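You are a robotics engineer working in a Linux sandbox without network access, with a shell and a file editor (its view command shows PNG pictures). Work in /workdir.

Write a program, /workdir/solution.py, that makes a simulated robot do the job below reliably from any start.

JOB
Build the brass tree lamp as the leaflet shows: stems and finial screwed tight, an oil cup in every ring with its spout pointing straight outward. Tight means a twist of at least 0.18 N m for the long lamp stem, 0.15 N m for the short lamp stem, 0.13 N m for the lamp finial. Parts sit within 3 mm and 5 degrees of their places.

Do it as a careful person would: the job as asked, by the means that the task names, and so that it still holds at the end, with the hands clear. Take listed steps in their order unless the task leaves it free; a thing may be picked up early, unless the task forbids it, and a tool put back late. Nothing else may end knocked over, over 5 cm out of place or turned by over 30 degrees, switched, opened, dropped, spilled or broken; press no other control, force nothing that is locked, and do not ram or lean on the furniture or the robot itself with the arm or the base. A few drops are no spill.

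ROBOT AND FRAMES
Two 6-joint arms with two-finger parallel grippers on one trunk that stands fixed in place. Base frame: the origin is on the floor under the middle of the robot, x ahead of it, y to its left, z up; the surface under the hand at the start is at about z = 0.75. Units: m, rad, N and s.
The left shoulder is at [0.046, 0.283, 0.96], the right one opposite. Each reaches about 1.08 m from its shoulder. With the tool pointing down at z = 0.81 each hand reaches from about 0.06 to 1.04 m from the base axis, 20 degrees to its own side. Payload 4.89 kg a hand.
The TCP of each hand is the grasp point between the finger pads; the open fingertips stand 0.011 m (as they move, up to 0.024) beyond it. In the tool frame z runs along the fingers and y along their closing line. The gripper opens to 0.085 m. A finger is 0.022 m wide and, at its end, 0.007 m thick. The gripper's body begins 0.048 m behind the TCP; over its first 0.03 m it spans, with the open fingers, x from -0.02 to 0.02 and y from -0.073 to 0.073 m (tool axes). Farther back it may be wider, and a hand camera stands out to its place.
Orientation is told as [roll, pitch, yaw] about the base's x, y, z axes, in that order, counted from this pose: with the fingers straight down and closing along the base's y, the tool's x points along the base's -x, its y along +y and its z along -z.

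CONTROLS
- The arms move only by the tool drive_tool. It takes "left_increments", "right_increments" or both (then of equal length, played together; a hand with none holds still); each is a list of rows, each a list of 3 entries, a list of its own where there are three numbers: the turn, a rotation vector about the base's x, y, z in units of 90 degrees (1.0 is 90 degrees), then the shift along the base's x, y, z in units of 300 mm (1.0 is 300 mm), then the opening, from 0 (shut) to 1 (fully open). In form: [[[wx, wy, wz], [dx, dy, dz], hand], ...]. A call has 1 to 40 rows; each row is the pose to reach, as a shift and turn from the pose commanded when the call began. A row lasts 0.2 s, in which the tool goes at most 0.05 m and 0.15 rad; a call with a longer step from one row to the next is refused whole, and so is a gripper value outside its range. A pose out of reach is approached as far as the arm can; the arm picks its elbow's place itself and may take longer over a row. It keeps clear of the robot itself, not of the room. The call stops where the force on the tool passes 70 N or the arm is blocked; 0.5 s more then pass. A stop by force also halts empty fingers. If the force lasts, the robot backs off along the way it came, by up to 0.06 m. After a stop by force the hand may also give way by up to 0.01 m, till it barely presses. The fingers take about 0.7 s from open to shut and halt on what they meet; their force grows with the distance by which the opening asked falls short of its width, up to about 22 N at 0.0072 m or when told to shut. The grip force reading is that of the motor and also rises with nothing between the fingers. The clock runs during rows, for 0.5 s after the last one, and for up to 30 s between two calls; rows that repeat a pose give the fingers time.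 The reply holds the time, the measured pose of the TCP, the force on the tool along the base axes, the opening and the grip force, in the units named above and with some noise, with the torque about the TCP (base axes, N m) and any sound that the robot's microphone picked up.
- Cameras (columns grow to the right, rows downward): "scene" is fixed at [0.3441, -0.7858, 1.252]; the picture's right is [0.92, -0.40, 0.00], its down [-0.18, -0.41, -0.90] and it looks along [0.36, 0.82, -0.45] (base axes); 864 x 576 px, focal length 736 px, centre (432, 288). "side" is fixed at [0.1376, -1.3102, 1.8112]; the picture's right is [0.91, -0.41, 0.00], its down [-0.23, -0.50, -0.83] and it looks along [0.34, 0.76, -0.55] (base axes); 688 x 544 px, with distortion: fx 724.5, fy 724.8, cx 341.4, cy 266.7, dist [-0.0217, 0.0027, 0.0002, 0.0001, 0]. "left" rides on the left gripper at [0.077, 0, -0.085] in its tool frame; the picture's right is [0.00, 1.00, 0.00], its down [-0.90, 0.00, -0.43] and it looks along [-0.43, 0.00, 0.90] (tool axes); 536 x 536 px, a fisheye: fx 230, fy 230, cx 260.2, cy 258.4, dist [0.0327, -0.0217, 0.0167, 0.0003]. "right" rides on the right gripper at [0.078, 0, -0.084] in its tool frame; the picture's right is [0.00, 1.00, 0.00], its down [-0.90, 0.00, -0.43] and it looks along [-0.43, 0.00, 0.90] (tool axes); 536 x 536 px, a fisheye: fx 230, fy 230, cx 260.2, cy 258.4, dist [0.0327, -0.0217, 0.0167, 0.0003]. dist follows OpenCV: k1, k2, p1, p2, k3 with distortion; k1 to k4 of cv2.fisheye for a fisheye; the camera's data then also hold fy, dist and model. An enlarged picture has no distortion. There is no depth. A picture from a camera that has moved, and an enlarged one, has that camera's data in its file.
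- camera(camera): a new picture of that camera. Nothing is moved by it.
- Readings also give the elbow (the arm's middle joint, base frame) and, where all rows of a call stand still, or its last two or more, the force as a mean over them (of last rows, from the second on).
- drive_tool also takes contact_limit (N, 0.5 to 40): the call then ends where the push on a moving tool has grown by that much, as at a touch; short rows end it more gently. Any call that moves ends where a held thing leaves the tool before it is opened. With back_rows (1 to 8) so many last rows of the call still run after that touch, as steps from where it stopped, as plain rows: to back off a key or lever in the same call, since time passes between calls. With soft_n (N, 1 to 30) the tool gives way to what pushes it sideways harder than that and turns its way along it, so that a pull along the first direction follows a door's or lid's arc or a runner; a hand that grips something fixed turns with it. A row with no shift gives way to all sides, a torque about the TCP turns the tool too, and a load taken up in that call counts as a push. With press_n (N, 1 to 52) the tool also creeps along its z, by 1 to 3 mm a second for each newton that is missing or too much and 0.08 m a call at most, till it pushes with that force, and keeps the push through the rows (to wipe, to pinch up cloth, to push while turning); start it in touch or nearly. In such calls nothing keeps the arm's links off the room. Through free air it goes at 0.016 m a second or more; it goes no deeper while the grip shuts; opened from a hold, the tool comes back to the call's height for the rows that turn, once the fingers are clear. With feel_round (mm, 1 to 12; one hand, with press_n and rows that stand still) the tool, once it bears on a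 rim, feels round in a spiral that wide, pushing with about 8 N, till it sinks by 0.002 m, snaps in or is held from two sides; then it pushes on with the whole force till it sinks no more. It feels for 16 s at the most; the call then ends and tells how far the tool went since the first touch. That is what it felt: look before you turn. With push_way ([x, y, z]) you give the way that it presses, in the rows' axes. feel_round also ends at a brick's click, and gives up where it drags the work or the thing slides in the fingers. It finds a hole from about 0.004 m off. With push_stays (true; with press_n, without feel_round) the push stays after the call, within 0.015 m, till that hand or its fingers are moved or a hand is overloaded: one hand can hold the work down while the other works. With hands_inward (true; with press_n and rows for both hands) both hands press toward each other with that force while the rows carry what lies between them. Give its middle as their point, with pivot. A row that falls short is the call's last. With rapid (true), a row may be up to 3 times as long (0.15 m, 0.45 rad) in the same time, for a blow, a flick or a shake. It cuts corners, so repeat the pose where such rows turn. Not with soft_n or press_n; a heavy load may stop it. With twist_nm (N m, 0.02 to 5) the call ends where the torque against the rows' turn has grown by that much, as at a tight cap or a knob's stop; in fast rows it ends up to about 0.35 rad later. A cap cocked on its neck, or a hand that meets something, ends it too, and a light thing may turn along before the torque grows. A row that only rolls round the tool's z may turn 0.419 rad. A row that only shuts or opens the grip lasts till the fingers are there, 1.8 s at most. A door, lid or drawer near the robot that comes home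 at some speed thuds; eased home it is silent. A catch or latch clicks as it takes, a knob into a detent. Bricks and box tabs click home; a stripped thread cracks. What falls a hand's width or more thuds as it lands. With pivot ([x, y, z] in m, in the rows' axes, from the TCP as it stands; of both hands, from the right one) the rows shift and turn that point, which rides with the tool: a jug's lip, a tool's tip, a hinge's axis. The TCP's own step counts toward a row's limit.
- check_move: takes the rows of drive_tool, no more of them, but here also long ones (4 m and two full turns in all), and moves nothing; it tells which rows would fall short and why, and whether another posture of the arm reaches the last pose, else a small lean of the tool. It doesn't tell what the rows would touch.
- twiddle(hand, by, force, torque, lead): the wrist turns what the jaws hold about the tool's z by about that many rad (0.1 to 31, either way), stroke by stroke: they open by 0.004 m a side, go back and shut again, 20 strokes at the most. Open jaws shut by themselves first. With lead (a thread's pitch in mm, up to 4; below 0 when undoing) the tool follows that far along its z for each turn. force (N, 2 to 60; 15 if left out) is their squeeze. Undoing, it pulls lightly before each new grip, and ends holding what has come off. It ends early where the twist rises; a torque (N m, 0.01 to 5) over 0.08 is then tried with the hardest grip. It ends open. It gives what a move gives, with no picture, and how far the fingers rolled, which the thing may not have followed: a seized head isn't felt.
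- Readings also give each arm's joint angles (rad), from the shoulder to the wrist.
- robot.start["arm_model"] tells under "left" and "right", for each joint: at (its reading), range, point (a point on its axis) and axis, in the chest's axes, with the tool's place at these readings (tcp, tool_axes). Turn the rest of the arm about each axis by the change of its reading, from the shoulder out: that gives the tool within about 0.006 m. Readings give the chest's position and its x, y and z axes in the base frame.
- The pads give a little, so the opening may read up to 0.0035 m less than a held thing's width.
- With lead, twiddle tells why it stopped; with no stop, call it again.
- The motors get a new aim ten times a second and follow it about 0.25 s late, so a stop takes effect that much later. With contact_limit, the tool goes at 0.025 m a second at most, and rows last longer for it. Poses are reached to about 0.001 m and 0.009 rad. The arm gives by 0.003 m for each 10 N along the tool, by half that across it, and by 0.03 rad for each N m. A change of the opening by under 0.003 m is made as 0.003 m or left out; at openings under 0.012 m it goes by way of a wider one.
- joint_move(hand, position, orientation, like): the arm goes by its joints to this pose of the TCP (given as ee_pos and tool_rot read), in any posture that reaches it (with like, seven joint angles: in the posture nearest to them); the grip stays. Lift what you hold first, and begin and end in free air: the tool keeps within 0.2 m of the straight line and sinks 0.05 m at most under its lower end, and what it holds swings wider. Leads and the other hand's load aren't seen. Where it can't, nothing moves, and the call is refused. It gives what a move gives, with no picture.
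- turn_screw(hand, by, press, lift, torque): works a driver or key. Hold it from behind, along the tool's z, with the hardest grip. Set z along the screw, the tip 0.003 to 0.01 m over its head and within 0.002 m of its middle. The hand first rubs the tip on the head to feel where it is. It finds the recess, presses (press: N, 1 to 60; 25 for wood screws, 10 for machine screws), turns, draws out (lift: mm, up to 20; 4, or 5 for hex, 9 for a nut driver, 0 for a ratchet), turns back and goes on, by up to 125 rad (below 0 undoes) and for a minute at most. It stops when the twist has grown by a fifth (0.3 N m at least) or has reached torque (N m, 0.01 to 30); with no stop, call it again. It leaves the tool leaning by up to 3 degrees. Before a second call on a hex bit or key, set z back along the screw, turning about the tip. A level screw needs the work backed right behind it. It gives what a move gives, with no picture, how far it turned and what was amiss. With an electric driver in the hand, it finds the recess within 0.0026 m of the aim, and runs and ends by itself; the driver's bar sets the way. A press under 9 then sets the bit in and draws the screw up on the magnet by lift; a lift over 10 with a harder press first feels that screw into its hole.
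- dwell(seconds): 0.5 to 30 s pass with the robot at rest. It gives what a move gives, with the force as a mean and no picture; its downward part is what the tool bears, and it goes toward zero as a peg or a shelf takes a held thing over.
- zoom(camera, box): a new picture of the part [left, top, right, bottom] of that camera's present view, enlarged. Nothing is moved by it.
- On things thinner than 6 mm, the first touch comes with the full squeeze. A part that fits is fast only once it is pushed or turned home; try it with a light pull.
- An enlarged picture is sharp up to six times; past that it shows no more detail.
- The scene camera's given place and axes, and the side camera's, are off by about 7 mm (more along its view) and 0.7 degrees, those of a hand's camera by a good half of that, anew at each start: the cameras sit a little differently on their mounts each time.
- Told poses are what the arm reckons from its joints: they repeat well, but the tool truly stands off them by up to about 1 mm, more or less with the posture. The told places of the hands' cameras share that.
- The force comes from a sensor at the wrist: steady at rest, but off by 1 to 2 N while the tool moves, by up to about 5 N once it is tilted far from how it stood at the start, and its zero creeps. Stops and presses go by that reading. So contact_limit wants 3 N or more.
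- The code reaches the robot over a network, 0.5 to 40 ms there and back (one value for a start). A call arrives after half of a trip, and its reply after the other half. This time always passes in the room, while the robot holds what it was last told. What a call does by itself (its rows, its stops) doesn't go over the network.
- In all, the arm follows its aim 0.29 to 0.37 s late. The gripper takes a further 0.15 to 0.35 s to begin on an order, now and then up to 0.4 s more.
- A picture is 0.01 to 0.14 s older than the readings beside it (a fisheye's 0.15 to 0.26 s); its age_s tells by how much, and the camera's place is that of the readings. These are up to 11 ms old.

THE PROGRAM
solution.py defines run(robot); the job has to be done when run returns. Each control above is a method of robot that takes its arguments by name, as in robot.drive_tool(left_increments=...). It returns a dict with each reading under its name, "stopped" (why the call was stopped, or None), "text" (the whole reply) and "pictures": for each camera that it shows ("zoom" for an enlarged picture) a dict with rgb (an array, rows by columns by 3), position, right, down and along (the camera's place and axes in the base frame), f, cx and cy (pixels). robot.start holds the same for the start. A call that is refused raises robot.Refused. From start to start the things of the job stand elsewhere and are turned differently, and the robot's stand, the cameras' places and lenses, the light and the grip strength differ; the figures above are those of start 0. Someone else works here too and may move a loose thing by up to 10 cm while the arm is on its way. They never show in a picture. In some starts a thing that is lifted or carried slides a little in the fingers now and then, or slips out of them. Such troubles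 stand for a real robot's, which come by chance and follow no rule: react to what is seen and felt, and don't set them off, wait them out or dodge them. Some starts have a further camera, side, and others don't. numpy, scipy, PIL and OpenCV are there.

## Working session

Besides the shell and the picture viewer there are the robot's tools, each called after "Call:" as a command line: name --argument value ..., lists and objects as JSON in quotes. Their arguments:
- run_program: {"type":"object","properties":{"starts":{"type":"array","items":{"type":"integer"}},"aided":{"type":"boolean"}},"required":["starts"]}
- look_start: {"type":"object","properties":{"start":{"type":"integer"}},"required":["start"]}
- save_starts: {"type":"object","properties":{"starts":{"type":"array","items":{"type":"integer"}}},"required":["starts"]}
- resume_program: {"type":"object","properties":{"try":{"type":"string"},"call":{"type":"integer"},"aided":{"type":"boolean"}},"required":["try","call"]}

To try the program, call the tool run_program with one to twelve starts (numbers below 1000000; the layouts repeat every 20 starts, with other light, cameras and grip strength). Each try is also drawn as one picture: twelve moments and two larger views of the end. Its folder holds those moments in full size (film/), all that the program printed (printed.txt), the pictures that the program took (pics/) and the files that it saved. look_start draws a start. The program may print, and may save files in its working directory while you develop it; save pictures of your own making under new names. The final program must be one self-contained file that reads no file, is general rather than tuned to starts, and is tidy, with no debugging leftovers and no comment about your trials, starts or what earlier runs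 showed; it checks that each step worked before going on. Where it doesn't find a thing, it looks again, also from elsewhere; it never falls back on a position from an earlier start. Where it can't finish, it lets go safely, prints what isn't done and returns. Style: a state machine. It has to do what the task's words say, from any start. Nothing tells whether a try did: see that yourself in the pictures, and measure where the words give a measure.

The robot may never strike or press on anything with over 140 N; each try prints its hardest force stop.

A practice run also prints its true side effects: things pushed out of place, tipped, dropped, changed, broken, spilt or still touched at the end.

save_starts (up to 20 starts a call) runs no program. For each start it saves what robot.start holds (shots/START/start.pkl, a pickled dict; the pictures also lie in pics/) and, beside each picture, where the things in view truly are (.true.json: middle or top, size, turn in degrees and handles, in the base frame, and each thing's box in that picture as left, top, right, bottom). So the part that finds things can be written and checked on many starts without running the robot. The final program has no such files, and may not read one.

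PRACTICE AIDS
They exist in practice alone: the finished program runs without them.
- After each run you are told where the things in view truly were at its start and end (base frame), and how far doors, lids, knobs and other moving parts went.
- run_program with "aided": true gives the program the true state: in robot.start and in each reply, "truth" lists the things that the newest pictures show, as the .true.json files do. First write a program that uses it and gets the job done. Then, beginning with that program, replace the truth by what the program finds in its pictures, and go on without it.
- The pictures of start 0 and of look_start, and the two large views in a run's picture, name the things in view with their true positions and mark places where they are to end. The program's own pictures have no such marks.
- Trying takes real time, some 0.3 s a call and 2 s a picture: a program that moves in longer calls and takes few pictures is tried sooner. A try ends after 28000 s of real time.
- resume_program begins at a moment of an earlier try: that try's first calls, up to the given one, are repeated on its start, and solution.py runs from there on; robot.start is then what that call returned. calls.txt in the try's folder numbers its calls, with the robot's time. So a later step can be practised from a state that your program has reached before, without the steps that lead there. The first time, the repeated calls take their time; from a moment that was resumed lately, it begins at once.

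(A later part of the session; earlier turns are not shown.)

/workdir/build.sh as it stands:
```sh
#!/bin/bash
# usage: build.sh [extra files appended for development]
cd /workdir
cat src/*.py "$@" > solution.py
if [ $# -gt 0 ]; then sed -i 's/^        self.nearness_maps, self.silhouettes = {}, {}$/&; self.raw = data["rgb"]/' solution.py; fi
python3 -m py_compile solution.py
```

```bash
cd /workdir && cat src/45_plan.py src/50_look.py
```

```text
# ---------------------------------------------------------------- planning a move

Grip = collections.namedtuple('Grip', 'hold tool width opening way')
Grip.__doc__ = """A hold, the tool's pose in the part's frame, the part's width between the pads, the opening with which
the fingers come and go, and the direction in which the part is lifted off."""
Move = collections.namedtuple('Move', 'hand body grip goal step dragged', defaults=[False])
Move.__doc__ = 'A part to be carried or dragged to a goal: on the lamp for this step, or on the mat if step is None.'
HOVER, LEAST_GAP, GOOD_GAP = 55 * MM, 1.5 * MM, 6 * MM
LAMP_RADIUS = TIERS[0].reach + 29 * MM
UPRIGHT, TIPPED = np.eye(3), rot(-Y * 78 * DEG)


class Take:
    """A hand with a grip, and the cost of the two."""

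    def __init__(self, cost, hand, grip):
        self.cost, self.hand, self.grip = cost, hand, grip


def standing(body):
    return body.pose.tilt < 20 * DEG


def grip_axes(body, firm):
    """The tool's axes in the part's frame, closing across the part's axis, the fingers pointing more or less down."""
    up = body.pose.R[2]
    level = bearing(up) if abs(up[2]) < 0.95 else 0.0
    most = 180 if not firm else 30 if body.shape is CUP else 0
    for turn in level + np.arange(0, 360, 10 if firm else 15) * DEG:
        if abs(up @ heading(turn + math.pi / 2)) < 0.52:
            for pitch in np.arange(-most, min(most + 1, 180), 15 if firm else 7.5) * DEG:
                if up @ (R := rot(Z * turn) @ rot(Y * pitch) @ DOWN)[:, 2] < -math.cos(61 * DEG):
                    yield R


def grips(body, hold, firm):
    """Tool poses for taking a body, each with its grips and their costs. Only firm ones are good enough to set it on the lamp."""
    up = body.pose.R[2]
    headroom = body.pose(Z * hold.height)[2] - body.skin[:, 2].min() - 2.5 * MM - ARM_THICKNESS * (body.shape in TIERS)
    for R in grip_axes(body, firm):
        across = body.shape.vertices @ R[:, 1] if body.shape is CUP else np.array([-0.5, 0.5]) * hold.width
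        width, (edge, slope, plunge) = np.ptp(across), up @ R
        if firm and width > hold.width + 0.5 * MM:
            continue
        for aside, depth in ((0, hold.depth), (0, 4 * MM), (8 * MM * np.clip(-3 * edge, -1, 1), 3 * MM)):
            dip = (PAD_WIDTH / 2 - abs(aside)) * abs(edge) - depth * plunge + (width / 2 + 7 * MM) * abs(slope)
            if dip < headroom:
                break
        pinch = np.array([aside, -(across.min() + across.max()) / 2, fingertip(width) - depth])
        tool = Pose(R, Z * hold.height - R @ pinch + up * np.clip(dip - headroom, 0, 2.5 * MM))
        cost = 2 * abs(slope) + 2 * math.acos(min(1, -plunge)) * standing(body)
        cost += math.asin(min(1, abs(R[0, 1]))) * (body.shape is CUP)
        ways = [Z] if firm or plunge < -0.9 else [Z, -body.pose.R @ R[:, 2]]
        spares = [hold.spare] if abs(slope) > 0.3 else sorted({hold.spare, 7 * MM}, reverse=True)
        yield tool, [(cost + 0.5 * i + 0.4 * j, Grip(hold, tool, width, width + spare, way))
                     for i, way in enumerate(ways) for j, spare in enumerate(spares)]


def above(pose, height=HOVER, way=Z):
    return pose.shifted(way * height)


def cheapest(options, rate):
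    """The option with the least cost plus rating, or None. Ratings aren't negative and are dear to work out."""
    least, chosen = math.inf, None
    for cost, option in sorted(options, key=lambda pair: pair[0]):
        if cost >= least - 0.15:
            break
        if (total := cost + rate(option)) < least:
            least, chosen = total, option
    return chosen


def strain(hand, tool):
    """The cost of a long reach and of a wrist near the end of its range; inf out of reach."""
    slack = min(hand.arm.slack(tool), hand.arm.slack(above(tool)))
    if slack < 4 * MM:
        return math.inf
    return 0.005 / (slack + 0.01) + 0.5 * abs(tool.p[1] - hand.arm.base[1]) + 0.03 * hand.arm.roll(tool) ** 2


def slant(R):
    """The cost of a tool that leans far or closes on a slope where it lets go."""
    lean = angle_between(R[:, 2], -Z)
    return 2 * max(0.0, lean - 45 * DEG) + abs(R[2, 1]) if lean < 70 * DEG and abs(R[2, 1]) < 0.52 else math.inf


class Planner:
    """Chooses hands, grips and places for the table as it is known now. Costs are inf for what can't be done."""

    def __init__(self, bench, hands):
        self.bench, self.hands = bench, hands
        self.takes, self.taking = functools.cache(self.takes), functools.cache(self.taking)

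    def supposing(self, lamp=None, old=None, new=None):
        """A planner for the table as it would be with another lamp, or with an old body replaced by a new one."""
        bench = copy.copy(self.bench)
        bench.lamp = lamp or bench.lamp
        bench.replace(old, new)
        return Planner(bench, self.hands)

    def access(self, hand, body, tool, opening, way=Z):
        """The cost of crowding where the hand comes down to this pose, leaving the body out."""
        room, hover = Room(self.bench, hand.arm, opening, without=body), above(tool, HOVER, way)
        if room.gap(tool) < LEAST_GAP or room.gap(hover) < GOOD_GAP or not room.passes(hover, tool, lambda pose: LEAST_GAP):
            return math.inf
        return 2 * max(0.0, 1 - room.near(tool, room.boxes) / GOOD_GAP)

    def takes(self, body, firm=False, hold=None):
        """Costs, hands and grips within reach of the body."""
        takes = []
        for (tool, variants), hand in itertools.product(grips(body, hold or body.shape.hold, firm), self.hands):
            if (effort := strain(hand, body.pose @ tool)) < math.inf:
                takes += [Take(cost + effort, hand, grip) for cost, grip in variants]
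        return sorted(takes, key=lambda take: take.cost)

    def taking(self, body, take):
        """The cost of crowding in taking the body this way and lifting it."""
        hand, grip = take.hand, take.grip
        if hand.load:
            return 0.0
        tool = body.pose @ grip.tool
        cost = self.access(hand, body, tool, grip.opening, grip.way)
        cost += sum(np.linalg.norm(tool.p - failed.p) < 0.02 and np.linalg.norm(rotvec(tool.R @ failed.R.T)) < 0.25
                    for failed in self.bench.failed_grips)
        if cost == math.inf:
            return cost
        laden = Room(self.bench, hand.arm, grip.width, body.at(grip.tool.inv()), body)
        lifted = (above(tool, height, grip.way) for height in (0.03, HOVER))
        return cost if laden.passes(*lifted, lambda pose: 3 * MM) else math.inf

    def best_move(self, body, takes, goals, step=None, useful=lambda goal: True):
        """The cheapest move of the body to one of the goals."""
        def rate(option):
            take, goal = option
            cost = self.taking(body, take)
            if cost < math.inf:
                cost += self.access(take.hand, body, goal @ take.grip.tool, take.grip.opening)
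            return cost if cost < math.inf and useful(goal) else math.inf

        options = []
        for take, goal in itertools.product(takes, goals):
            tool = goal @ take.grip.tool
            options.append((take.cost + slant(tool.R) + strain(take.hand, tool), (take, goal)))
        best = cheapest(options, rate)
        return best and Move(best[0].hand, body, best[0].grip, best[1], step)

    def mounting(self, body, step):
        """A move that takes the body straight to its place on the lamp."""
        if not standing(body):
            return None
        places = self.bench.lamp.places(step)
        if step.shape in SPINDLES:
            places = [places[0].turned(Z * turn) for turn in np.arange(0, 360, 60) * DEG]
        return self.best_move(body, self.takes(body, True), places, step)

    def spots(self, body, radius):
        """Free places for the body, well away from the lamp, the roomiest and handiest first."""
        (spots, room), axis = self.bench.free_spots(body), self.bench.lamp.foot.pose.p
        room, away = room - radius, np.linalg.norm(spots - axis, axis=1) - radius - LAMP_RADIUS
        costs = (np.linalg.norm(spots - body.middle, axis=1) + np.abs(spots[:, 0] - axis[0] + 0.05)
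                 + 8 * np.maximum(0.05 - room, 0) + 8 * np.maximum(0.06 - away, 0))
        chosen = []
        for k in np.argsort(costs):
            if room[k] > 12 * MM and away[k] > 25 * MM and all(np.linalg.norm(spots[k] - spot) > 0.06 for spot in chosen):
                chosen.append(spots[k])
        return chosen

    def shifting(self, body, R, useful=None, takes=None):
        """A move that sets the body down on the mat, turned like R but for its yaw.

        useful(planner, body) tells whether the body will be of use where it then is.
        """
        @functools.cache
        def of_use(goal):
            moved = body.at(goal)
            return not useful or useful(self.supposing(old=body, new=moved), moved)

        rated = sorted(((take.cost + slant(R @ take.grip.tool.R), take) for take in takes or self.takes(body)),
                       key=lambda pair: pair[0])
        takes = list(itertools.islice((take for cost, take in rated if cost < math.inf and self.taking(body, take) < math.inf), 80))
        rest = resting(body.shape, R)
        radius = np.linalg.norm(rest(body.shape.vertices)[:, :2], axis=1).max()
        for spot in self.spots(body, radius)[:12] if takes else ():
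            goals = [upright(spot, turn) @ rest for turn in np.arange(0, 360, 45) * DEG]
            alike = R is UPRIGHT and body.shape is not CUP
            if move := self.best_move(body, takes, goals, useful=lambda goal: of_use(goals[0] if alike else goal)):
                return move
        return None

    def staging(self, body, step):
        """A move that stands the body where a hand can take it on to the lamp."""
        return self.shifting(body, UPRIGHT, lambda planner, moved: planner.mounting(moved, step))

    def tipping(self, body):
        """A move that lays an overturned cup on its side, from where it can be stood up."""
        return self.shifting(body, TIPPED) if body.shape is CUP and body.pose.tilt > 100 * DEG else None

    def turning(self, body):
        """A move that puts a lying part down as it lies, but where it can be stood up or tipped."""
        return None if standing(body) else self.shifting(
            body, body.pose.R, lambda planner, moved: planner.shifting(moved, UPRIGHT) or planner.tipping(moved))

    def clearing(self, body):
        """A move that takes the body out of the way."""
        return self.shifting(body, UPRIGHT) or self.tipping(body) or self.turning(body)

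    def can_take(self, body):
        return any(self.taking(body, take) < math.inf for take in self.takes(body))

    def pulls(self, body):
        """Straight shifts over the mat that take the body clear of its neighbours, those to the most room first."""
        cloud, skin, pulls = self.bench.cloud(body), body.skin[::3], []
        for reach, way in itertools.product((0.04, 0.08), np.arange(0, 360, 30) * DEG):
            along = np.arange(0, reach + 1 * MM, 4 * MM)
            points = skin + np.outer(along, heading(way))[:, None]
            gaps = cloud.query(points, distance_upper_bound=0.03)[0].min(1).clip(0, 0.03)
            on_mat = within(points[-1], self.bench.mat).all() and skin[:, 2].min() > self.bench.level - 4 * MM
            if on_mat and (gaps > np.minimum(gaps[0] - 1 * MM + 0.15 * along, 3 * MM)).all():
                pulls.append((0.1 * reach - gaps[-1], reach * heading(way)))
        return [shift for _, shift in sorted(pulls, key=lambda pull: pull[0])]

    def dragging(self, body):
        """A move that pulls a hemmed-in body over the mat, to where it can be taken."""
        def reaching(planner, pose, take):
            return planner.access(take.hand, None, pose @ take.grip.tool, take.grip.opening, take.grip.way)

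        if self.can_take(body):
            return None
        rated = [(take.cost + reaching(self, body.pose, take), take)
                 for hold in (body.shape.hold, *body.shape.end_holds) for take in self.takes(body, False, hold)]
        takes = [take for cost, take in sorted(rated, key=lambda pair: pair[0]) if cost < math.inf]
        for shift in self.pulls(body) if takes else ():
            moved = body.at(body.pose.shifted(shift))
            later = self.supposing(old=body, new=moved)
            for take in takes if later.can_take(moved) else ():
                room, tool = Room(self.bench, take.hand.arm, take.grip.opening, without=body), body.pose @ take.grip.tool
                if room.passes(tool, tool.shifted(shift), lambda pose: LEAST_GAP) and reaching(later, moved.pose, take) < math.inf:
                    return Move(take.hand, body, take.grip, moved.pose, None, dragged=True)
        return None

    def freeing(self, body):
        """Moves that make room to take the body; None for those that turn out not to work."""
        around = cKDTree(body.skin)
        neighbours = [other for other in self.bench.loose if other is not body and around.query(other.skin)[0].min() < 25 * MM]
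        yield from map(self.clearing, neighbours)
        yield from map(self.dragging, [body, *neighbours])

    def putting_down(self, hand):
        """A move that sets down what the hand holds."""
        body, width = hand.held, max(hand.opening, hand.load.shape.hold.width)
        takes = [Take(0.0, hand, Grip(body.shape.hold, hand.load.pose.inv(), width, width + 10 * MM, Z))]
        for move in filter(None, (self.shifting(body, R, takes=takes) for R in (UPRIGHT, body.pose.R))):
            return move
        raise Trouble(f'no place was found to put the {body.shape.name} down')

    def shut_in(self):
        """The loose parts that the finished lamp would leave no room to take from above."""
        later = self.supposing(self.bench.lamp.finished())
        return [body for body in self.bench.loose if self.from_axis(body) < 0.2 and not any(
            take.grip.way is Z and later.taking(body, take) < 1 for take in self.takes(body, standing(body)))]

    def from_axis(self, body):
        return np.linalg.norm((body.skin - self.bench.lamp.foot.pose.p)[:, :2], axis=1).min()

    def moves(self, step):
        """What could be done toward the step, the most direct first; None for what turns out not to work."""
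        shut_in = self.shut_in()
        for body in shut_in:
            yield body.shape is step.shape and self.mounting(body, step) or self.clearing(body)
        for body in shut_in:
            yield from self.freeing(body)
        parts = sorted((body for body in self.bench.loose if body.shape is step.shape), key=self.from_axis)
        yield from (self.mounting(body, step) for body in parts)
        yield from (self.staging(body, step) for body in parts)
        yield from map(self.tipping, parts)
        yield from map(self.turning, parts)
        for body in parts:
            yield from self.freeing(body)

    def next_move(self, step):
        return next(filter(None, self.moves(step)), None)


# ---------------------------------------------------------------- moving about and looking

CALIBRATION_VIEWS = [(0.34, 0, 0.05, 0), (0.25, -1.9, 0.35, 0), (0.27, -0.9, 0.95, 0.5), (0.23, 0, 0.6, 0),
                     (0.27, 0.9, 0.95, 0.5), (0.25, 1.9, 0.35, 0), (0.22, 2.7, 0.15, 0)]


class Station:
    """The two hands at the table: takes them from place to place and keeps the bench up to date."""

    def __init__(self, robot):
        self.hands = [Hand(robot, 'left'), Hand(robot, 'right')]
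        self.bench = Bench()

    def room(self, hand):
        return Room(self.bench, hand.arm, hand.opening if hand.load else max(hand.opening, hand.asked), hand.load)

    def go(self, hand, goal):
        """Takes the hand to the goal; slowly, if there is only a narrow way."""
        for margin, step in ((TRAVEL_GAP, 0.04), (4 * MM, 0.015)):
            if legs := self.room(hand).route(hand.pose, goal, margin):
                return hand.move(*legs, step=step)
        raise Trouble(f'no clear way was found for the {hand.side} hand')

    def park(self, hand):
        rest = Pose(DOWN, (0.45, hand.arm.base[1] * 1.07, 1.08))
        if np.linalg.norm(hand.pose.p - rest.p) > 0.02:
            self.go(hand, rest)

    def rise(self, hand):
        hand.move(self.room(hand).retreat(hand.pose, HOVER), step=0.02)

    def travel(self, hand, goal):
        for other in self.hands:
            if other is not hand:
                self.park(other)
        self.go(hand, goal)

    def nearest_hand(self, point):
        return min(self.hands, key=lambda hand: np.linalg.norm(point - hand.arm.base))

    def can_pose(self, hand, pose):
        return hand.arm.slack(pose) > 8 * MM and self.room(hand).gap(pose) > TRAVEL_GAP

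    def look(self, hand, point, radius, poses):
        """A list with a picture of the point from the first of these poses that the hand can take, if any."""
        for pose in poses:
            if self.can_pose(hand, pose) and self.room(hand).route(hand.pose, pose):
                self.travel(hand, pose)
                return [hand.picture(point, radius)]
        return []

    def look_around(self, hand, point, radius, views):
        """Pictures of the point, each from a distance, a side counted from the robot's, a slant and a lean."""
        home = bearing(hand.arm.base - point)
        return [picture for distance, side, slant, lean in views
                for picture in self.look(hand, point, radius, [hand.eye_on(point, distance, home + side, slant, lean)])]

    def look_down(self, hand, point, distance, radius, side=0.0):
        """A list with a picture of the point from as nearly overhead as the hand can get."""
        home, outward = bearing(hand.arm.base - point), math.copysign(2.2, hand.arm.base[1])
        poses = (hand.eye_on(point, distance, home + turn, 0).shifted(back * heading(home))
                 for back in np.arange(0, 0.3, 0.02) for turn in (side, outward))
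        return self.look(hand, point, radius, poses)

    def look_aslant(self, hand, point, distance, radius, count, sides=np.linspace(-2.4, 2.4, 17)):
        """Pictures of the point from so many sides, far apart, and with nothing in the way if that can be had."""
        home, cloud = bearing(hand.arm.base - point), self.bench.cloud().data
        poses = [hand.eye_on(point, distance, home + side, 0.9, 0.45) for side in sides]
        poses = [pose for pose in poses if self.can_pose(hand, pose)]
        eyes = [pose(hand.mount.p) for pose in poses]
        clear = [pose for pose, eye in zip(poses, eyes)
                 if segment_distance(cloud, point + 0.5 * radius * unit(eye - point), eye) > 8 * MM]
        poses = clear if len(clear) > count else poses
        chosen = np.unique(np.linspace(0, len(poses) - 1, min(count, len(poses))).round().astype(int))
        return [picture for k in chosen for picture in self.look(hand, point, radius, [poses[k]])]

    def look_closely(self, point):
        hand = self.nearest_hand(point)
        return self.look_aslant(hand, point, 0.23, 0.09, 3) + self.look_down(hand, point, 0.25, 0.09)

    def look_at_lamp(self):
        """Pictures of the whole lamp from both sides, from the front and from above."""
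        foot, top = self.bench.lamp.foot.pose.p, max(body.skin[:, 2].max() for body in self.bench.lamp.values())
        point, pictures = np.array([*foot[:2], 0.3 * foot[2] + 0.7 * top]), []
        for hand in self.hands:
            pictures += self.look_aslant(hand, point, 0.3, 0.17, 2, np.sign(-hand.arm.base[1]) * np.linspace(0, 1.8, 7))
        return pictures + self.look_down(hand, point, top - point[2] + 0.19, 0.13)

    def lookouts(self, hand):
        """Points that cover the hand's half of the mat."""
        (near, right), (_, left) = self.bench.mat
        across = np.linspace((left + right) / 2, left if hand.side == 'left' else right, 12)[[2, 7, 11]]
        return [np.array([near + x, y, self.bench.level]) for x, row in ((0.11, across), (0.36, across[::-1])) for y in row]

    def plan_of(self, pictures, screens):
        return Plan(pictures, self.bench.mat[0] - (0.25, 0.1), self.bench.mat[1] + 0.1, self.bench.level, screens)

    def review(self, pictures):
        """Corrects the loose parts that the pictures show to have shifted, and forgets those that are gone."""
        bench, plan = self.bench, self.plan_of(pictures, self.bench.fixtures())
        for body in list(bench.loose):
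            views, others = plan.views_of(body), bench.others(body)
            if views and merit(views, body, others) < CONVINCING:
                seen = fit_resting(views, body, others, 6 * MM)
                if merit(views, seen, others) > CONVINCING:
                    bench.replace(body, seen)
                elif likeness(views, body, others) < 0.5:
                    bench.replace(body)

    def pick_out(self, pictures, point):
        """Adds the missing parts that these pictures of the point show, however they lie."""
        bench = self.bench
        bench.loose += self.plan_of(pictures, bench.others()).find(bench.missing(), CONVINCING)
        while bench.missing() and (body := Stray(pictures, point, bench.others(), bench.floor).find(bench.missing())):
            bench.loose.append(body)

    def look_over(self, point):
        """Looks down on the table round the point, and closely at the brass there that isn't accounted for."""
        bench = self.bench
        pictures = self.look_down(self.nearest_hand(point), np.array([*point[:2], bench.level]), 0.33, 0.2)
        self.review(pictures)
        for _ in range(3):
            spots = [lump.middle for lump in self.plan_of(pictures, bench.others()).candidates(CUP, CUP.rests[0], 9)]
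            spots = [spot for spot in spots if all(np.linalg.norm(spot - tried) > 0.04 for tried in bench.tried_spots)]
            if bench.missing() and spots:
                bench.tried_spots.append(spots[0])
                self.review(close := self.look_closely(spots[0]))
                self.pick_out(close, spots[0])

    def note_bare_places(self, pictures):
        """Notes the pegs, and where things can be put down. A standing spindle may hide a peg."""
        bench = self.bench
        plan = self.plan_of(pictures, bench.others())
        bench.specks = (find_specks(plan, bench.mat),)
        spots = plan.points[::5, ::5][within(plan.points[::5, ::5], bench.mat, 0.04)]
        for body in bench.loose:
            if body.shape in SPINDLES:
                spots = spots[np.linalg.norm((spots - body.middle)[:, :2], axis=1) > 0.04]
        bench.bare = spots

    def check_lamp(self, pictures, held=()):
        """Fits the lamp to the pictures, seeking it farther afield if it isn't where it was. Returns whether it fits."""
        known, others = self.bench.lamp, [*held, *self.bench.loose]
        for reach in (0, 6 * MM, 0.11):
            lamp = known.sought(pictures, reach, others) if reach else known.fitted(pictures, others)
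            if lamp.agreement(pictures, others) > 0.45:
                self.bench.lamp = lamp
                return True
        return False

    def check_top_tier(self):
        """Whether the top tier is turned as the leaflet shows. If not, it counts as a loose part again."""
        lamp = self.bench.lamp
        step = lamp.tiers()[-1]
        if not (good := lamp.holds(lamp[step], step)):
            self.bench.replace(None, lamp.pop(step))
        return good

    def seated(self, pictures, step):
        """The cup or spindle of this step as the pictures show it on the lamp, or None."""
        lamp = self.bench.lamp
        others = self.bench.others(lamp[step])
        seen = fit_seated(pictures, lamp[step].at(lamp.place(step)), others)
        return seen if agreement(pictures, seen, others) > 0.4 else None

    def check_part(self, pictures, step):
        """Whether a cup or spindle sits in its place, after a closer look if it doesn't seem to.

        A cup that sits badly counts as a loose part again; a part that isn't there counts as missing.
        """
        bench, seen = self.bench, self.seated(pictures, step)
        if not bench.lamp.holds(seen, step):
            self.check_lamp(pictures := self.look_closely(bench.lamp.place(step)(12 * MM * Z)))
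            seen = self.seated(pictures, step)
        bench.lamp[step], good = seen, bench.lamp.holds(seen, step)
        if not seen or (not good and step.shape is CUP):
            bench.replace(None, bench.lamp.pop(step))
        return good

    def look_over_lamp(self):
        """Checks the lamp and every cup on it, and looks on and under it for what is missing."""
        bench, pictures = self.bench, self.look_at_lamp()
        self.check_lamp(pictures)
        self.review(pictures)
        self.pick_out(pictures, bench.lamp.stud_top(0))
        bench.adopt_cups()
        for step in [step for step in bench.lamp if step.shape is CUP]:
            if not self.check_part(pictures, step):
                self.pick_out(pictures, bench.lamp.stud_top(0))
```

```bash
cd /workdir && cat exp/devrun.py; cat exp/resume.txt; ls runs/028_start2073/snap | head -50; free -m
```

```text
# ---- development wrapper
import pickle, os, io, time, json, traceback
_G = globals()
_NAMED = {id(v): k for k, v in list(_G.items()) if isinstance(v, (type, Shape)) and not k.startswith('_') and getattr(v, '__module__', None) == __name__}
_SH = {s.name: s for s in PARTS}
class _P(pickle.Pickler):
    def persistent_id(s, o):
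        if isinstance(o, _Spy): return ('robot', 0)
        if isinstance(o, Shape) and getattr(o, 'name', None) in _SH: return ('shape', o.name)
        if id(o) in _NAMED and _G[_NAMED[id(o)]] is o: return ('g', _NAMED[id(o)])
    def reducer_override(s, o):
        if isinstance(o, Body): return Body, (o.shape, o.pose)
        if isinstance(o, Hand):
            d = dict(o.__dict__); d['reading'] = {k: v for k, v in o.reading.items() if k not in ('pictures', 'truth', 'text')}
            d['lens'] = dict(o.lens, rgb=np.zeros((o.lens['rgb'].shape[0], 1, 3), np.uint8))
            return object.__new__, (Hand,), d
        if isinstance(o, Picture):
            return _picture, (dict(rgb=o.raw, f=o.f, cx=o.centre[0] + .5, cy=o.centre[1] + .5), o.tool, o.tool.inv() @ o.camera, o.white_, o.opening_)
        if o is _picture: return NotImplemented
        return NotImplemented
def _picture(data, tool, mount, white, opening):
    P = Picture(data, tool, mount, white, [Body(Shape([box_loft(*b) for b in gripper_boxes(opening)[:8]], spacing=1.0), tool)])
    P.white_, P.opening_ = white, opening
    return P
_NAMED[id(_picture)] = '_picture'
_new = Grip.__new__
Grip.__new__ = lambda cls, *a: _new(cls, *([None] * (5 - len(a))), *a)
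class _U(pickle.Unpickler):
    robot = None
    def persistent_load(s, p):
        return s.robot if p[0] == 'robot' else _SH[p[1]] if p[0] == 'shape' else _G[p[1]]
def _dump(o, f):
    with open(f, 'wb') as h: _P(h).dump(o)
def _load(f, robot=None):
    u = _U(open(f, 'rb')); u.robot = robot
    return u.load()
class _Spy:
    def __init__(s, robot):
        s.robot, s.start, s.Refused, s.n, s.t, s.last = robot, robot.start, robot.Refused, 0, 0, robot.start
    def __getattr__(s, name):
        def call(**kw):
            s.n += 1
            r = s.last = getattr(s.robot, name)(**kw)
            s.t = r.get('t', s.t)
            extra = [l for l in r.get('text', '').splitlines() if 'sound' in l.lower() or 'heard' in l.lower()]
            if extra: print(f'    #{s.n} SOUND', extra)
            if name == 'drive_tool':
                side = 'left' if 'left_increments' in kw else 'right'
                opts = {k: v for k, v in kw.items() if 'increments' not in k}
                if r['stopped'] or _VERBOSE:
                    print(f'    #{s.n} {side[0]} {len(kw[side + "_increments"])} rows {opts} -> {str(r["stopped"]).split("; the commanded")[0].replace("the force on the tool changed by as much as was asked", "touch")} F{np.round(r[side + "_contact_force"], 1)} T{np.round(r[side + "_torque"], 2)} op {r[side + "_opening"] * 1e3:.1f}')
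            elif name not in ('zoom', 'dwell'):
                print(f'    #{s.n} {name} {kw} -> {r["stopped"]} |', ' '.join(l for l in r['text'].splitlines() if not l.startswith(('left_', 'right_', 'chest', 't:'))))
            return r
        return call
_VERBOSE = False
_print = print
def print(*a, **k):
    with open('log.txt', 'a') as f: _print(*a, file=f)
_pics = []
class _Lite:
    def __init__(s, r): s.r = r
    def __reduce__(s): return s.r
_old_picture = Hand.picture
def _new_picture(self, *a):
    P = _old_picture(self, *a); P.white_, P.opening_ = self.white, self.opening
    _pics.append(_Lite((_picture, (dict(rgb=P.raw, f=P.f, cx=P.centre[0] + .5, cy=P.centre[1] + .5), P.tool, P.tool.inv() @ P.camera, P.white_, P.opening_))))
    return P
Hand.picture = _new_picture
_STATES = [k for k, v in vars(Job).items() if callable(v) and k not in ('__init__', 'run', 'goal', 'tool_at', 'let_go', 'centre_on_spindle') and v.__code__.co_argcount == 1]
def _wrap(name, fn):
    def state(self):
        spy = self.hands[0].robot
        _dump((self, name, spy.n), f'snap/{spy.n:04d}_{name}.pkl')
        m = self.move
        print(f'[{spy.n} t={spy.t:.0f} cpu={time.process_time():.0f}] {name}' + (f' {m.hand.side[0]} {m.body.shape.name} {m.body.middle.round(3)} -> {describe(m.step) if m.step else m.goal.p.round(3)} tilt {m.body.pose.tilt / DEG:.0f}->{m.goal.tilt / DEG:.0f} lean {angle_between((m.body.pose @ m.grip.tool).axis, -Z) / DEG:.0f} w {m.grip.width / MM:.0f}{" DRAG" * m.dragged}' if name == 'approach' else ''), flush=True)
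        n = spy.n; _pics.clear()
        try: return fn(self)
        finally:
            if _pics: _dump(list(_pics), f'snap/{n:04d}_{name}.pics')
    state.__name__ = name
    return state
for _k in _STATES: setattr(Job, _k, _wrap(_k, getattr(Job, _k)))
_fh = fit_held
def fit_held(picture, held, others):
    r = _fh(picture, held, others); T = picture.tool; pinch = Z * held.shape.hold.height
    print('    held: shift', (T.R.T @ (r.pose(pinch) - held.pose(pinch)) / MM).round(2), 'turn', (T.R.T @ rotvec(r.pose.R @ held.pose.R.T) / DEG).round(1), 'agr %.2f->%.2f like %.2f' % (agreement([picture], held, others), agreement([picture], r, others), likeness([picture], r, others)))
    return r
_lf = Lamp.fitted
def _fitted(self, pictures, others):
    r = _lf(self, pictures, others)
    fr = [b for s, b in r.items() if s.shape is not CUP]
    print('    lamp: shift', ((r.foot.pose.p - self.foot.pose.p) / MM).round(2), 'yaws', np.round([b.pose.yaw / DEG for b in fr if b.shape in TIERS], 1), 'agr', np.round([agreement(pictures, b, [o for o in r.values() if o is not b] + others) for b in fr], 2))
    return r
Lamp.fitted = _fitted
_fr = fit_resting
def fit_resting(pictures, body, others, reach=3 * MM):
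    r = _fr(pictures, body, others, reach)
    if reach > 5 * MM: print('    close: shift', ((r.middle - body.middle) / MM).round(2), 'turn %.1f agr %.2f like %.2f' % (rotvec(r.pose.R @ body.pose.R.T)[2] / DEG, agreement(pictures, r, others), likeness(pictures, r, others)))
    return r
_fs = fit_seated
def fit_seated(pictures, body, others):
    r = _fs(pictures, body, others)
    print('    seated', body.shape.name, 'off', ((r.pose.p - body.pose.p) / MM).round(2), 'tilt %.1f turn %.1f agr %.2f' % (r.pose.tilt / DEG, wrap(r.pose.yaw - body.pose.yaw) / DEG, agreement(pictures, r, others)))
    return r
_ft = Hand.feel_to
def _feel(self, *legs, **k):
    r = _ft(self, *legs, **k)
    print('      felt', r, 'off goal', ((self.pose.p - legs[-1][0].p) / MM).round(2))
    return r
Hand.feel_to = _feel
np.set_printoptions(precision=3, suppress=True, linewidth=200)
def run(robot):
    os.makedirs('snap', exist_ok=True)
    spy = _Spy(robot)
    if robot.start['t'] > 1:
        job, name, spy.n = _load(open('/workdir/exp/resume.txt').read().strip(), spy)
        for h in job.hands: h.reading = robot.start
        fresh = Job.__new__(Job); _si = Station.__init__; Station.__init__ = lambda *a: None; Job.__init__(fresh, None); Station.__init__ = _si
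        for o, f in ((job, fresh), (job.bench, Bench())):
            for k, v in vars(f).items(): vars(o).setdefault(k, v)
    else:
        job, name = Job(spy), 'look_round'
    if os.path.exists('/workdir/exp/hook.py'): exec(open('/workdir/exp/hook.py').read(), dict(_G, job=job, spy=spy, _G=_G))
    job.run(getattr(job, name))
    if not vars(job).keys() & set(_STATES): _dump((job, 'end', spy.n), 'snap/end.pkl')
_sf = Stray.find
def _find(self, shapes):
    t = time.process_time(); r = _sf(self, shapes)
    print('    stray: seeds', len(self.seeds), 'views', len(self.pictures), r and (r.shape.name, r.middle.round(3), 'tilt %.0f agr %.2f like %.2f' % (r.pose.tilt / DEG, agreement(self.pictures, r, self.known), likeness(self.pictures, r, self.known))), '%.0fs' % (time.process_time() - t))
    return r
Stray.find = _find
_pf = Plan.find
def _pfind(self, wanted, least):
    r = _pf(self, wanted, least)
    if len(r) < 8: print('    plan:', [(b.shape.name, b.middle.round(3).tolist(), round(b.pose.tilt / DEG)) for b in r])
    return r
Plan.find = _pfind
_hw = Hand.wait
def _wait(self, *a):
    _hw(self, *a); print('      wait: Tz %.3f op %.1f yaw %.3f' % (self.read('torque')[2], self.opening / MM, self.pose.yaw))
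Hand.wait = _wait
def _judge(spy):
    T = {}
    for cam in ('scene', 'left', 'right'):
        for t in spy.robot.camera(camera=cam).get('truth') or []:
            T[(t['name'], tuple(t['centre']))] = t
    tiers = {t['name']: t for t in T.values() if 'tier' in t['name']}
    if not tiers: return
    out = []
    for c in (t for t in T.values() if 'cup' in t['name']):
        best = None
        for sh in TIERS:
            if sh.name in tiers:
                t = tiers[sh.name]; y0 = t['yaw'] + {6: 30, 4: 45, 3: _SMALL}[sh.arms]
                foot = next(x for x in T.values() if 'foot' in x['name'])
                for k in range(sh.arms):
                    a = y0 * DEG + k * sh.period
                    d = np.array(c['centre']) - np.array([*foot['centre'][:2], t['centre'][2] + 0.008]) - sh.reach * heading(a) - 0.0043 * heading(c["yaw"] * DEG)
                    if best is None or np.linalg.norm(d) < best[0]: best = np.linalg.norm(d), wrap(c['yaw'] * DEG - a) / DEG, c['tilt'], sh.arms
        out.append(best)
    print('JUDGE', [(t['name'][:6], t['yaw'], t['tilt'], t['centre'][2]) for t in T.values() if 'cup' not in t['name']])
    print('JUDGE cups', len(out), ' '.join('%d:%.0f/%.0f/%.0f' % (n, d / MM, y, t) for d, y, t, n in sorted(out, key=lambda o: -o[3])))
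_SMALL = 90
_run = run
def run(robot):
    _run(robot)
    _judge(_Spy(robot))
_hf = Hand.follow
def _follow(self, poses, **k):
    poses = list(poses); r = _hf(self, poses, **k)
    if len(poses) == 2 and not k: print('      step: Tz %.2f op %.1f gf %.0f' % (self.read('torque')[2], self.opening / MM, self.read('gripper_force')))
    return r
Hand.follow = _follow
/workdir/runs/024_start8/snap/0703_choose.pkl
0000_look_round.pics
0000_look_round.pkl
0006_survey.pics
0006_survey.pkl
0057_approach.pics
0057_approach.pkl
0057_choose.pkl
0060_grasp.pkl
0063_recover.pkl
0065_choose.pkl
0065_search.pics
0065_search.pkl
0077_approach.pics
0077_approach.pkl
0077_choose.pkl
0079_grasp.pkl
0082_carry.pkl
0083_aim.pics
0083_aim.pkl
0084_lower.pkl
0086_release.pkl
0088_check.pics
0088_check.pkl
0089_choose.pics
0089_choose.pkl
0097_choose.pics
0097_choose.pkl
0097_recover.pkl
0106_choose.pics
0106_choose.pkl
0106_recover.pkl
0115_choose.pkl
0115_finish.pkl
0115_recover.pkl
end.pkl
               total        used        free      shared  buff/cache   available
Mem:            3984         343        3458          13         418        3641
Swap:              0           0           0
```

```bash
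cd /workdir && ./build.sh exp/devrun.py && echo /workdir/runs/028_start2073/snap/0077_choose.pkl > exp/resume.txt && cp -r src /tmp/src_ctx6 && cat exp/sm.sh
```

```text
#!/bin/bash
# summary of the runs with this number
for d in /workdir/runs/$1_start*; do echo "== $(basename $d) $(grep -E '^\[' $d/log.txt | tail -1)"
grep -E "^[a-zA-Z]|SOUND|DROP|stray: seeds [1-9]" $d/log.txt | sed 's/; the commanded pose is now the measured one//; s/stopped in row . (.* hand): //' | cut -c1-${2:-190}
awk '/\] tighten$/{printf " |"} $1=="step:"{printf " %s", $3; g=$7} /twiddle.*.by.: 0.3,/{printf " TW"} END{print " gf", g}' $d/log.txt; done
```

Call:
resume_program --try "028_start2073" --call 77 --aided true

```text
start 2073: the program ran to its end; ended at 1961 s after 474 calls; force stops 0; side effects: none; picture: runs/029_start2073/film.png
truly, at the start (base frame, m): lamp foot middle [0.72, 0.035, 0.81], turned -165.0 degrees; oil cup middle [0.575, -0.109, 0.772], turned -90.0 degrees; oil cup middle [0.575, -0.184, 0.772], turned -90.0 degrees; oil cup middle [0.575, -0.259, 0.772], turned -90.0 degrees; large lamp tier middle [0.65, 0.355, 0.767], turned 0.0 degrees; oil cup middle [0.649, -0.109, 0.772], turned -90.0 degrees; oil cup middle [0.649, -0.184, 0.772], turned -90.0 degrees; medium lamp tier middle [0.81, 0.215, 0.767], turned -70.0 degrees; oil cup middle [0.575, -0.334, 0.772], turned -90.0 degrees; oil cup middle [0.649, -0.259, 0.772], turned -90.0 degrees; oil cup middle [0.649, -0.334, 0.772], turned -90.0 degrees; oil cup middle [0.723, -0.109, 0.772], turned -90.0 degrees; small lamp tier middle [0.841, 0.398, 0.767], turned -75.0 degrees; oil cup middle [0.723, -0.184, 0.772], turned -90.0 degrees; oil cup middle [0.723, -0.259,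 0.772], turned -90.0 degrees; oil cup middle [0.723, -0.334, 0.772], turned -90.0 degrees
truly, at the end (base frame, m): lamp foot middle [0.72, 0.035, 0.81], turned -165.0 degrees; oil cup middle [0.676, 0.115, 0.85], turned 120.0 degrees; oil cup middle [0.767, -0.044, 0.85], turned -60.0 degrees; oil cup middle [0.672, -0.012, 0.936], turned -136.0 degrees; large lamp tier middle [0.721, 0.035, 0.842], turned -30.0 degrees; oil cup middle [0.768, 0.115, 0.85], turned 60.0 degrees; oil cup middle [0.675, -0.045, 0.85], turned -121.0 degrees; medium lamp tier middle [0.72, 0.035, 0.928], turned -91.0 degrees; oil cup middle [0.695, -0.008, 1.004], turned -120.0 degrees; oil cup middle [0.673, 0.084, 0.936], turned 134.0 degrees; oil cup middle [0.771, 0.035, 1.004], turned -1.0 degrees; oil cup middle [0.812, 0.034, 0.85], turned -1.0 degrees; small lamp tier middle [0.731, 0.036, 0.996], turned -91.0 degrees; oil cup middle [0.628, 0.035, 0.85], turned 180.0 degrees; oil cup middle [0.768, 0.083, 0.936], turned 44.0 degrees; oil cup middle [0.768, -0.013, 0.936], turned -46.0 degrees
```

```bash
cd /workdir && exp/sm.sh 029 && head -60 runs/029_start2073/log.txt | cut -c1-220
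```

```text
== 029_start2073 [547 t=1926 cpu=239] finish
release: the left hand was stopped: the arm fell short
    stray: seeds 300 views 4 ('lamp finial', array([0.67 , 0.241, 0.773]), 'tilt 90 agr 0.68 like 0.92') 2s
The lamp is built.
JUDGE [('lamp f', -165.0, 0, 0.81), ('large ', -30.0, 0, 0.842), ('medium', -91.0, 0, 0.928), ('small ', -91.0, 0, 0.996)]
JUDGE cups 12 6:2/0/0 6:1/0/0 6:2/0/0 6:1/-1/0 6:1/-1/0 6:0/0/0 4:1/0/0 4:0/0/0 4:1/0/0 4:1/0/0 3:1/1/0 3:1/0/0
 | TW | TW | TW gf 
[77 t=0 cpu=1] choose
[77 t=0 cpu=32] approach r long lamp stem [0.865 0.023 0.774] -> [ 0.811 -0.047  0.774] tilt 90->90 lean 30 w 28 DRAG
    close: shift [-0.69 -0.46  0.  ] turn -0.0 agr 0.82 like 0.94
[80 t=308 cpu=33] grasp
      felt False off goal [0.42 0.24 0.05]
[82 t=314 cpu=33] drag
      felt False off goal [-0.01  0.41 -1.  ]
[83 t=318 cpu=33] release
[85 t=322 cpu=33] choose
[85 t=322 cpu=33] search
    lamp: shift [-0.06  0.05 -0.17] yaws [] agr [0.86]
    close: shift [-0.49  2.8   0.  ] turn -0.2 agr 0.67 like 0.85
    close: shift [ 2.18 -0.78  0.  ] turn -0.4 agr 0.65 like 0.84
    plan: [('long lamp stem', [0.846, -0.011, 0.774], 90)]
[98 t=361 cpu=37] choose
[98 t=361 cpu=43] approach l long lamp stem [ 0.846 -0.011  0.774] -> [0.618 0.196 0.76 ] tilt 90->0 lean 33 w 28
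    close: shift [-0.21  0.39  0.  ] turn 0.1 agr 0.63 like 0.94
[101 t=381 cpu=43] grasp
      felt False off goal [-0.3   0.22  0.01]
[103 t=387 cpu=43] lift
[104 t=390 cpu=43] carry
[105 t=397 cpu=44] aim
    held: shift [-0.4   0.02  1.62] turn [ 0.  -0.2 -0.3] agr 0.61->0.77 like 0.90
[106 t=397 cpu=44] lower
      felt False off goal [ 0.19 -0.23  1.22]
[110 t=404 cpu=44] release
release: the left hand was stopped: the arm fell short
[112 t=409 cpu=44] recover
[112 t=409 cpu=44] choose
[112 t=409 cpu=46] approach l large lamp tier [0.652 0.355 0.768] -> large lamp tier tilt 0->0 lean 0 w 30
    close: shift [-0.16  0.35  0.  ] turn -0.0 agr 0.79 like 0.92
[114 t=415 cpu=47] grasp
      felt False off goal [-0.32  0.4   0.22]
[116 t=421 cpu=47] lift
[117 t=424 cpu=47] carry
[118 t=428 cpu=47] aim
    held: shift [ 0.26 -0.01 -0.53] turn [ 0.   0.1 -0.1] agr 0.75->0.81 like 0.93
    lamp: shift [ 0.81 -0.15  0.01] yaws [] agr [0.85]
[119 t=428 cpu=48] lower
    #123 l 32 rows {'contact_limit': 4.0} -> stopped in row 10 (left hand): touch F[-0.1  0.9 -3.8] T[-0.12  0.04 -0.01] op 30.4
      felt True off goal [ 0.12 -0.82 27.45]
[124 t=438 cpu=48] aim
    held: shift [ 0.01  0.   -0.01] turn [0.1 0.3 0. ] agr 0.78->0.79 like 0.93
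    lamp: shift [-0.65  0.07 -0.13] yaws [] agr [0.85]
[125 t=438 cpu=50] lower
    #128 l 31 rows {'contact_limit': 4.0} -> stopped in row 31 (left hand): touch F[ 1.1  0.1 -2.5] T[0.01 0.1  0.  ] op 30.4
      felt True off goal [-0.   -0.53  2.58]
[128 t=449 cpu=50] release
[130 t=454 cpu=50] check
    lamp: shift [ 0.36 -0.19  0.67] yaws [-0.] agr [0.88 0.8 ]
[131 t=454 cpu=50] choose
[131 t=454 cpu=52] approach l long lamp stem [0.618 0.196 0.809] -> long lamp stem tilt 0->0 lean 0 w 28
    close: shift [-0.31  0.87  0.  ] turn 0.3 agr 0.89 like 0.92
[133 t=459 cpu=52] grasp
      felt False off goal [ 0.07 -0.2  -0.47]
[135 t=466 cpu=52] lift
[136 t=468 cpu=52] carry
[137 t=472 cpu=53] aim
    held: shift [-0.48 -0.04  0.93] turn [-0.2 -0.1  0. ] agr 0.81->0.89 like 0.98
    lamp: shift [-0.19  0.15  0.02] yaws [-0.] agr [0.89 0.85]
```

View /workdir/runs/029_start2073/film.png

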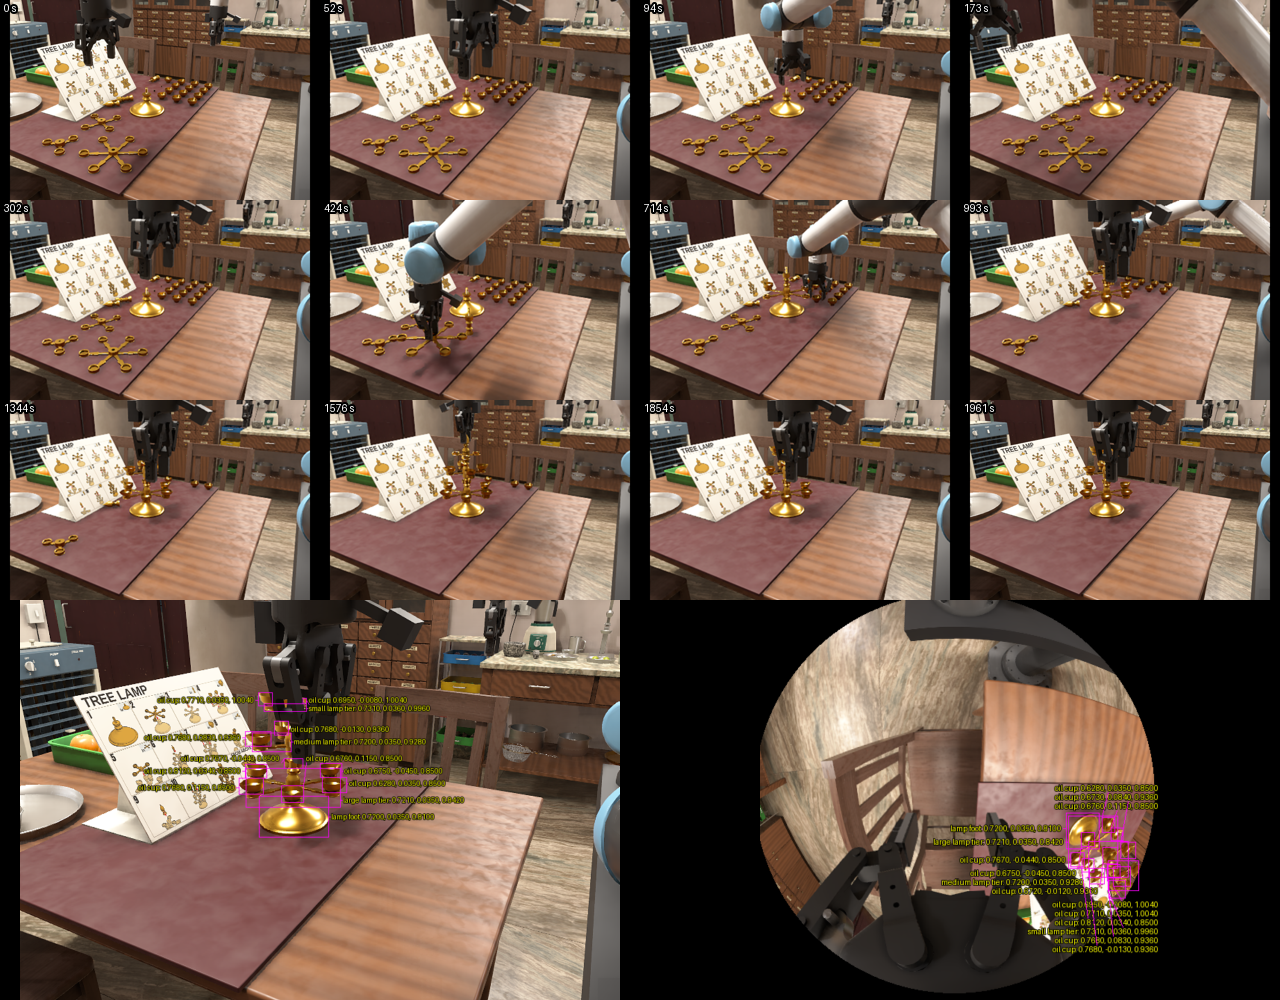

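```bash
cd /workdir && exp/sm.sh 028 230; sed -n '/^\[110 /,/^\[112 /p' runs/029_start2073/log.txt; grep -n -E "^(1[12][0-9]|3[0-9]) " runs/029_start2073/calls.txt | head -5; sed -n 105,115p runs/029_start2073/calls.txt | cut -c1-300
```

```text
== 028_start2010 [6 t=16 cpu=3] survey
 gf 
== 028_start2031 [6 t=16 cpu=3] survey
 gf 
== 028_start2052 [6 t=15 cpu=3] survey
 gf 
== 028_start2073 [115 t=422 cpu=148] finish
grasp: the right hand was stopped: the held thing left the tool
choose: no way was found to bring the long lamp stem
choose: no way was found to bring the long lamp stem
choose: no way was found to bring the long lamp stem
Not done: the long lamp stem is not in its place; the oil cup 1 of the large lamp tier is not in its place; the oil cup 2 of the large lamp tier is not in its place; the oil cup 3 of the large lamp tier is not in its place; the oi
JUDGE [('lamp f', -165.0, 0, 0.81), ('large ', -30.0, 0, 0.842), ('medium', -70.0, 0, 0.767), ('small ', -75.0, 0, 0.767)]
JUDGE cups 12 6:143/30/0 6:188/30/0 6:249/30/0 6:161/30/0 6:315/30/0 6:229/30/0 6:300/30/0 6:231/-30/0 6:302/-30/0 4:93/25/0 4:87/25/0 4:160/25/0
 gf 
== 028_start2094 [653 t=2192 cpu=271] finish
The lamp is built.
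JUDGE [('lamp f', -90.0, 0, 0.81), ('large ', -30.0, 0, 0.842), ('medium', -90.0, 0, 0.928), ('small ', -90.0, 0, 0.996)]
JUDGE cups 12 6:2/0/0 6:0/0/0 6:1/0/0 6:0/-1/0 6:1/0/0 6:0/0/0 4:1/0/0 4:1/-1/0 4:1/-1/0 4:1/-1/0 3:1/-1/0 3:1/-1/0
 | TW | TW | TW gf 
== 028_start2115 [6 t=15 cpu=3] survey
 gf 
== 028_start2136 [560 t=2105 cpu=318] finish
aim: the lamp does not look as it should
The lamp is built.
JUDGE [('lamp f', -90.0, 0, 0.81), ('large ', -30.0, 0, 0.842), ('medium', -90.0, 0, 0.928), ('small ', -90.0, 0, 0.996)]
JUDGE cups 12 6:1/1/0 6:0/1/0 6:2/0/0 6:1/0/0 6:2/0/0 6:0/0/0 4:1/0/0 4:1/0/0 4:1/1/0 4:0/0/0 3:0/0/0 3:1/1/0
 | TW 0.23 0.18 0.13 0.11 0.35 | TW | TW gf 22
== 028_start2157 [500 t=1893 cpu=241] finish
grasp: the fingers did not close on the oil cup
approach: the oil cup is not where it was
The lamp is built.
JUDGE [('lamp f', -90.0, 0, 0.81), ('large ', -30.0, 0, 0.842), ('medium', -90.0, 0, 0.928), ('small ', -89.0, 0, 0.996)]
JUDGE cups 12 6:1/0/0 6:0/0/0 6:1/0/0 6:0/-1/0 6:1/-1/0 6:0/0/0 4:1/0/0 4:1/0/0 4:2/0/0 4:0/0/0 3:1/0/0 3:1/0/0
 | TW | TW | TW gf 
== 028_start2178 [6 t=15 cpu=3] survey
 gf 
== 028_start2199 [6 t=16 cpu=3] survey
 gf 
== 028_start2214 [533 t=1954 cpu=254] finish
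The lamp is built.
JUDGE [('lamp f', -90.0, 0, 0.81), ('large ', -30.0, 0, 0.842), ('medium', -90.0, 0, 0.928), ('small ', -90.0, 0, 0.996)]
JUDGE cups 12 6:1/0/0 6:1/0/0 6:1/0/0 6:1/0/0 6:1/0/0 6:0/0/0 4:1/0/0 4:1/-1/0 4:0/0/0 4:1/-1/0 3:0/-1/0 3:1/0/0
 | TW | TW | TW gf 
== 028_start2226 [504 t=1785 cpu=222] finish
The lamp is built.
JUDGE [('lamp f', -90.0, 0, 0.81), ('large ', -29.0, 0, 0.842), ('medium', -90.0, 0, 0.928), ('small ', -91.0, 0, 0.996)]
JUDGE cups 12 6:1/-1/0 6:1/0/0 6:1/0/0 6:1/0/0 6:2/0/0 6:2/0/0 4:1/0/0 4:1/0/0 4:2/-1/0 4:1/-1/0 3:0/0/0 3:1/0/0
 | TW 0.17 0.13 0.05 0.19 0.33 | TW 0.21 0.17 0.12 0.10 0.12 0.26 | TW 0.16 0.22 gf 20
[110 t=404 cpu=44] release
release: the left hand was stopped: the arm fell short
[112 t=409 cpu=44] recover
30:30 70.3 s zoom
31:31 75.5 s drive_tool
32:32 80.4 s drive_tool
33:33 80.4 s zoom
34:34 85.7 s drive_tool
105 396.7 s drive_tool
106 396.8 s zoom
107 399.4 s drive_tool
108 400.6 s drive_tool
109 401.9 s drive_tool
110 404.3 s drive_tool
111 406.4 s drive_tool
112 409.1 s drive_tool
113 414.8 s drive_tool
114 414.8 s zoom
115 419.3 s drive_tool
```

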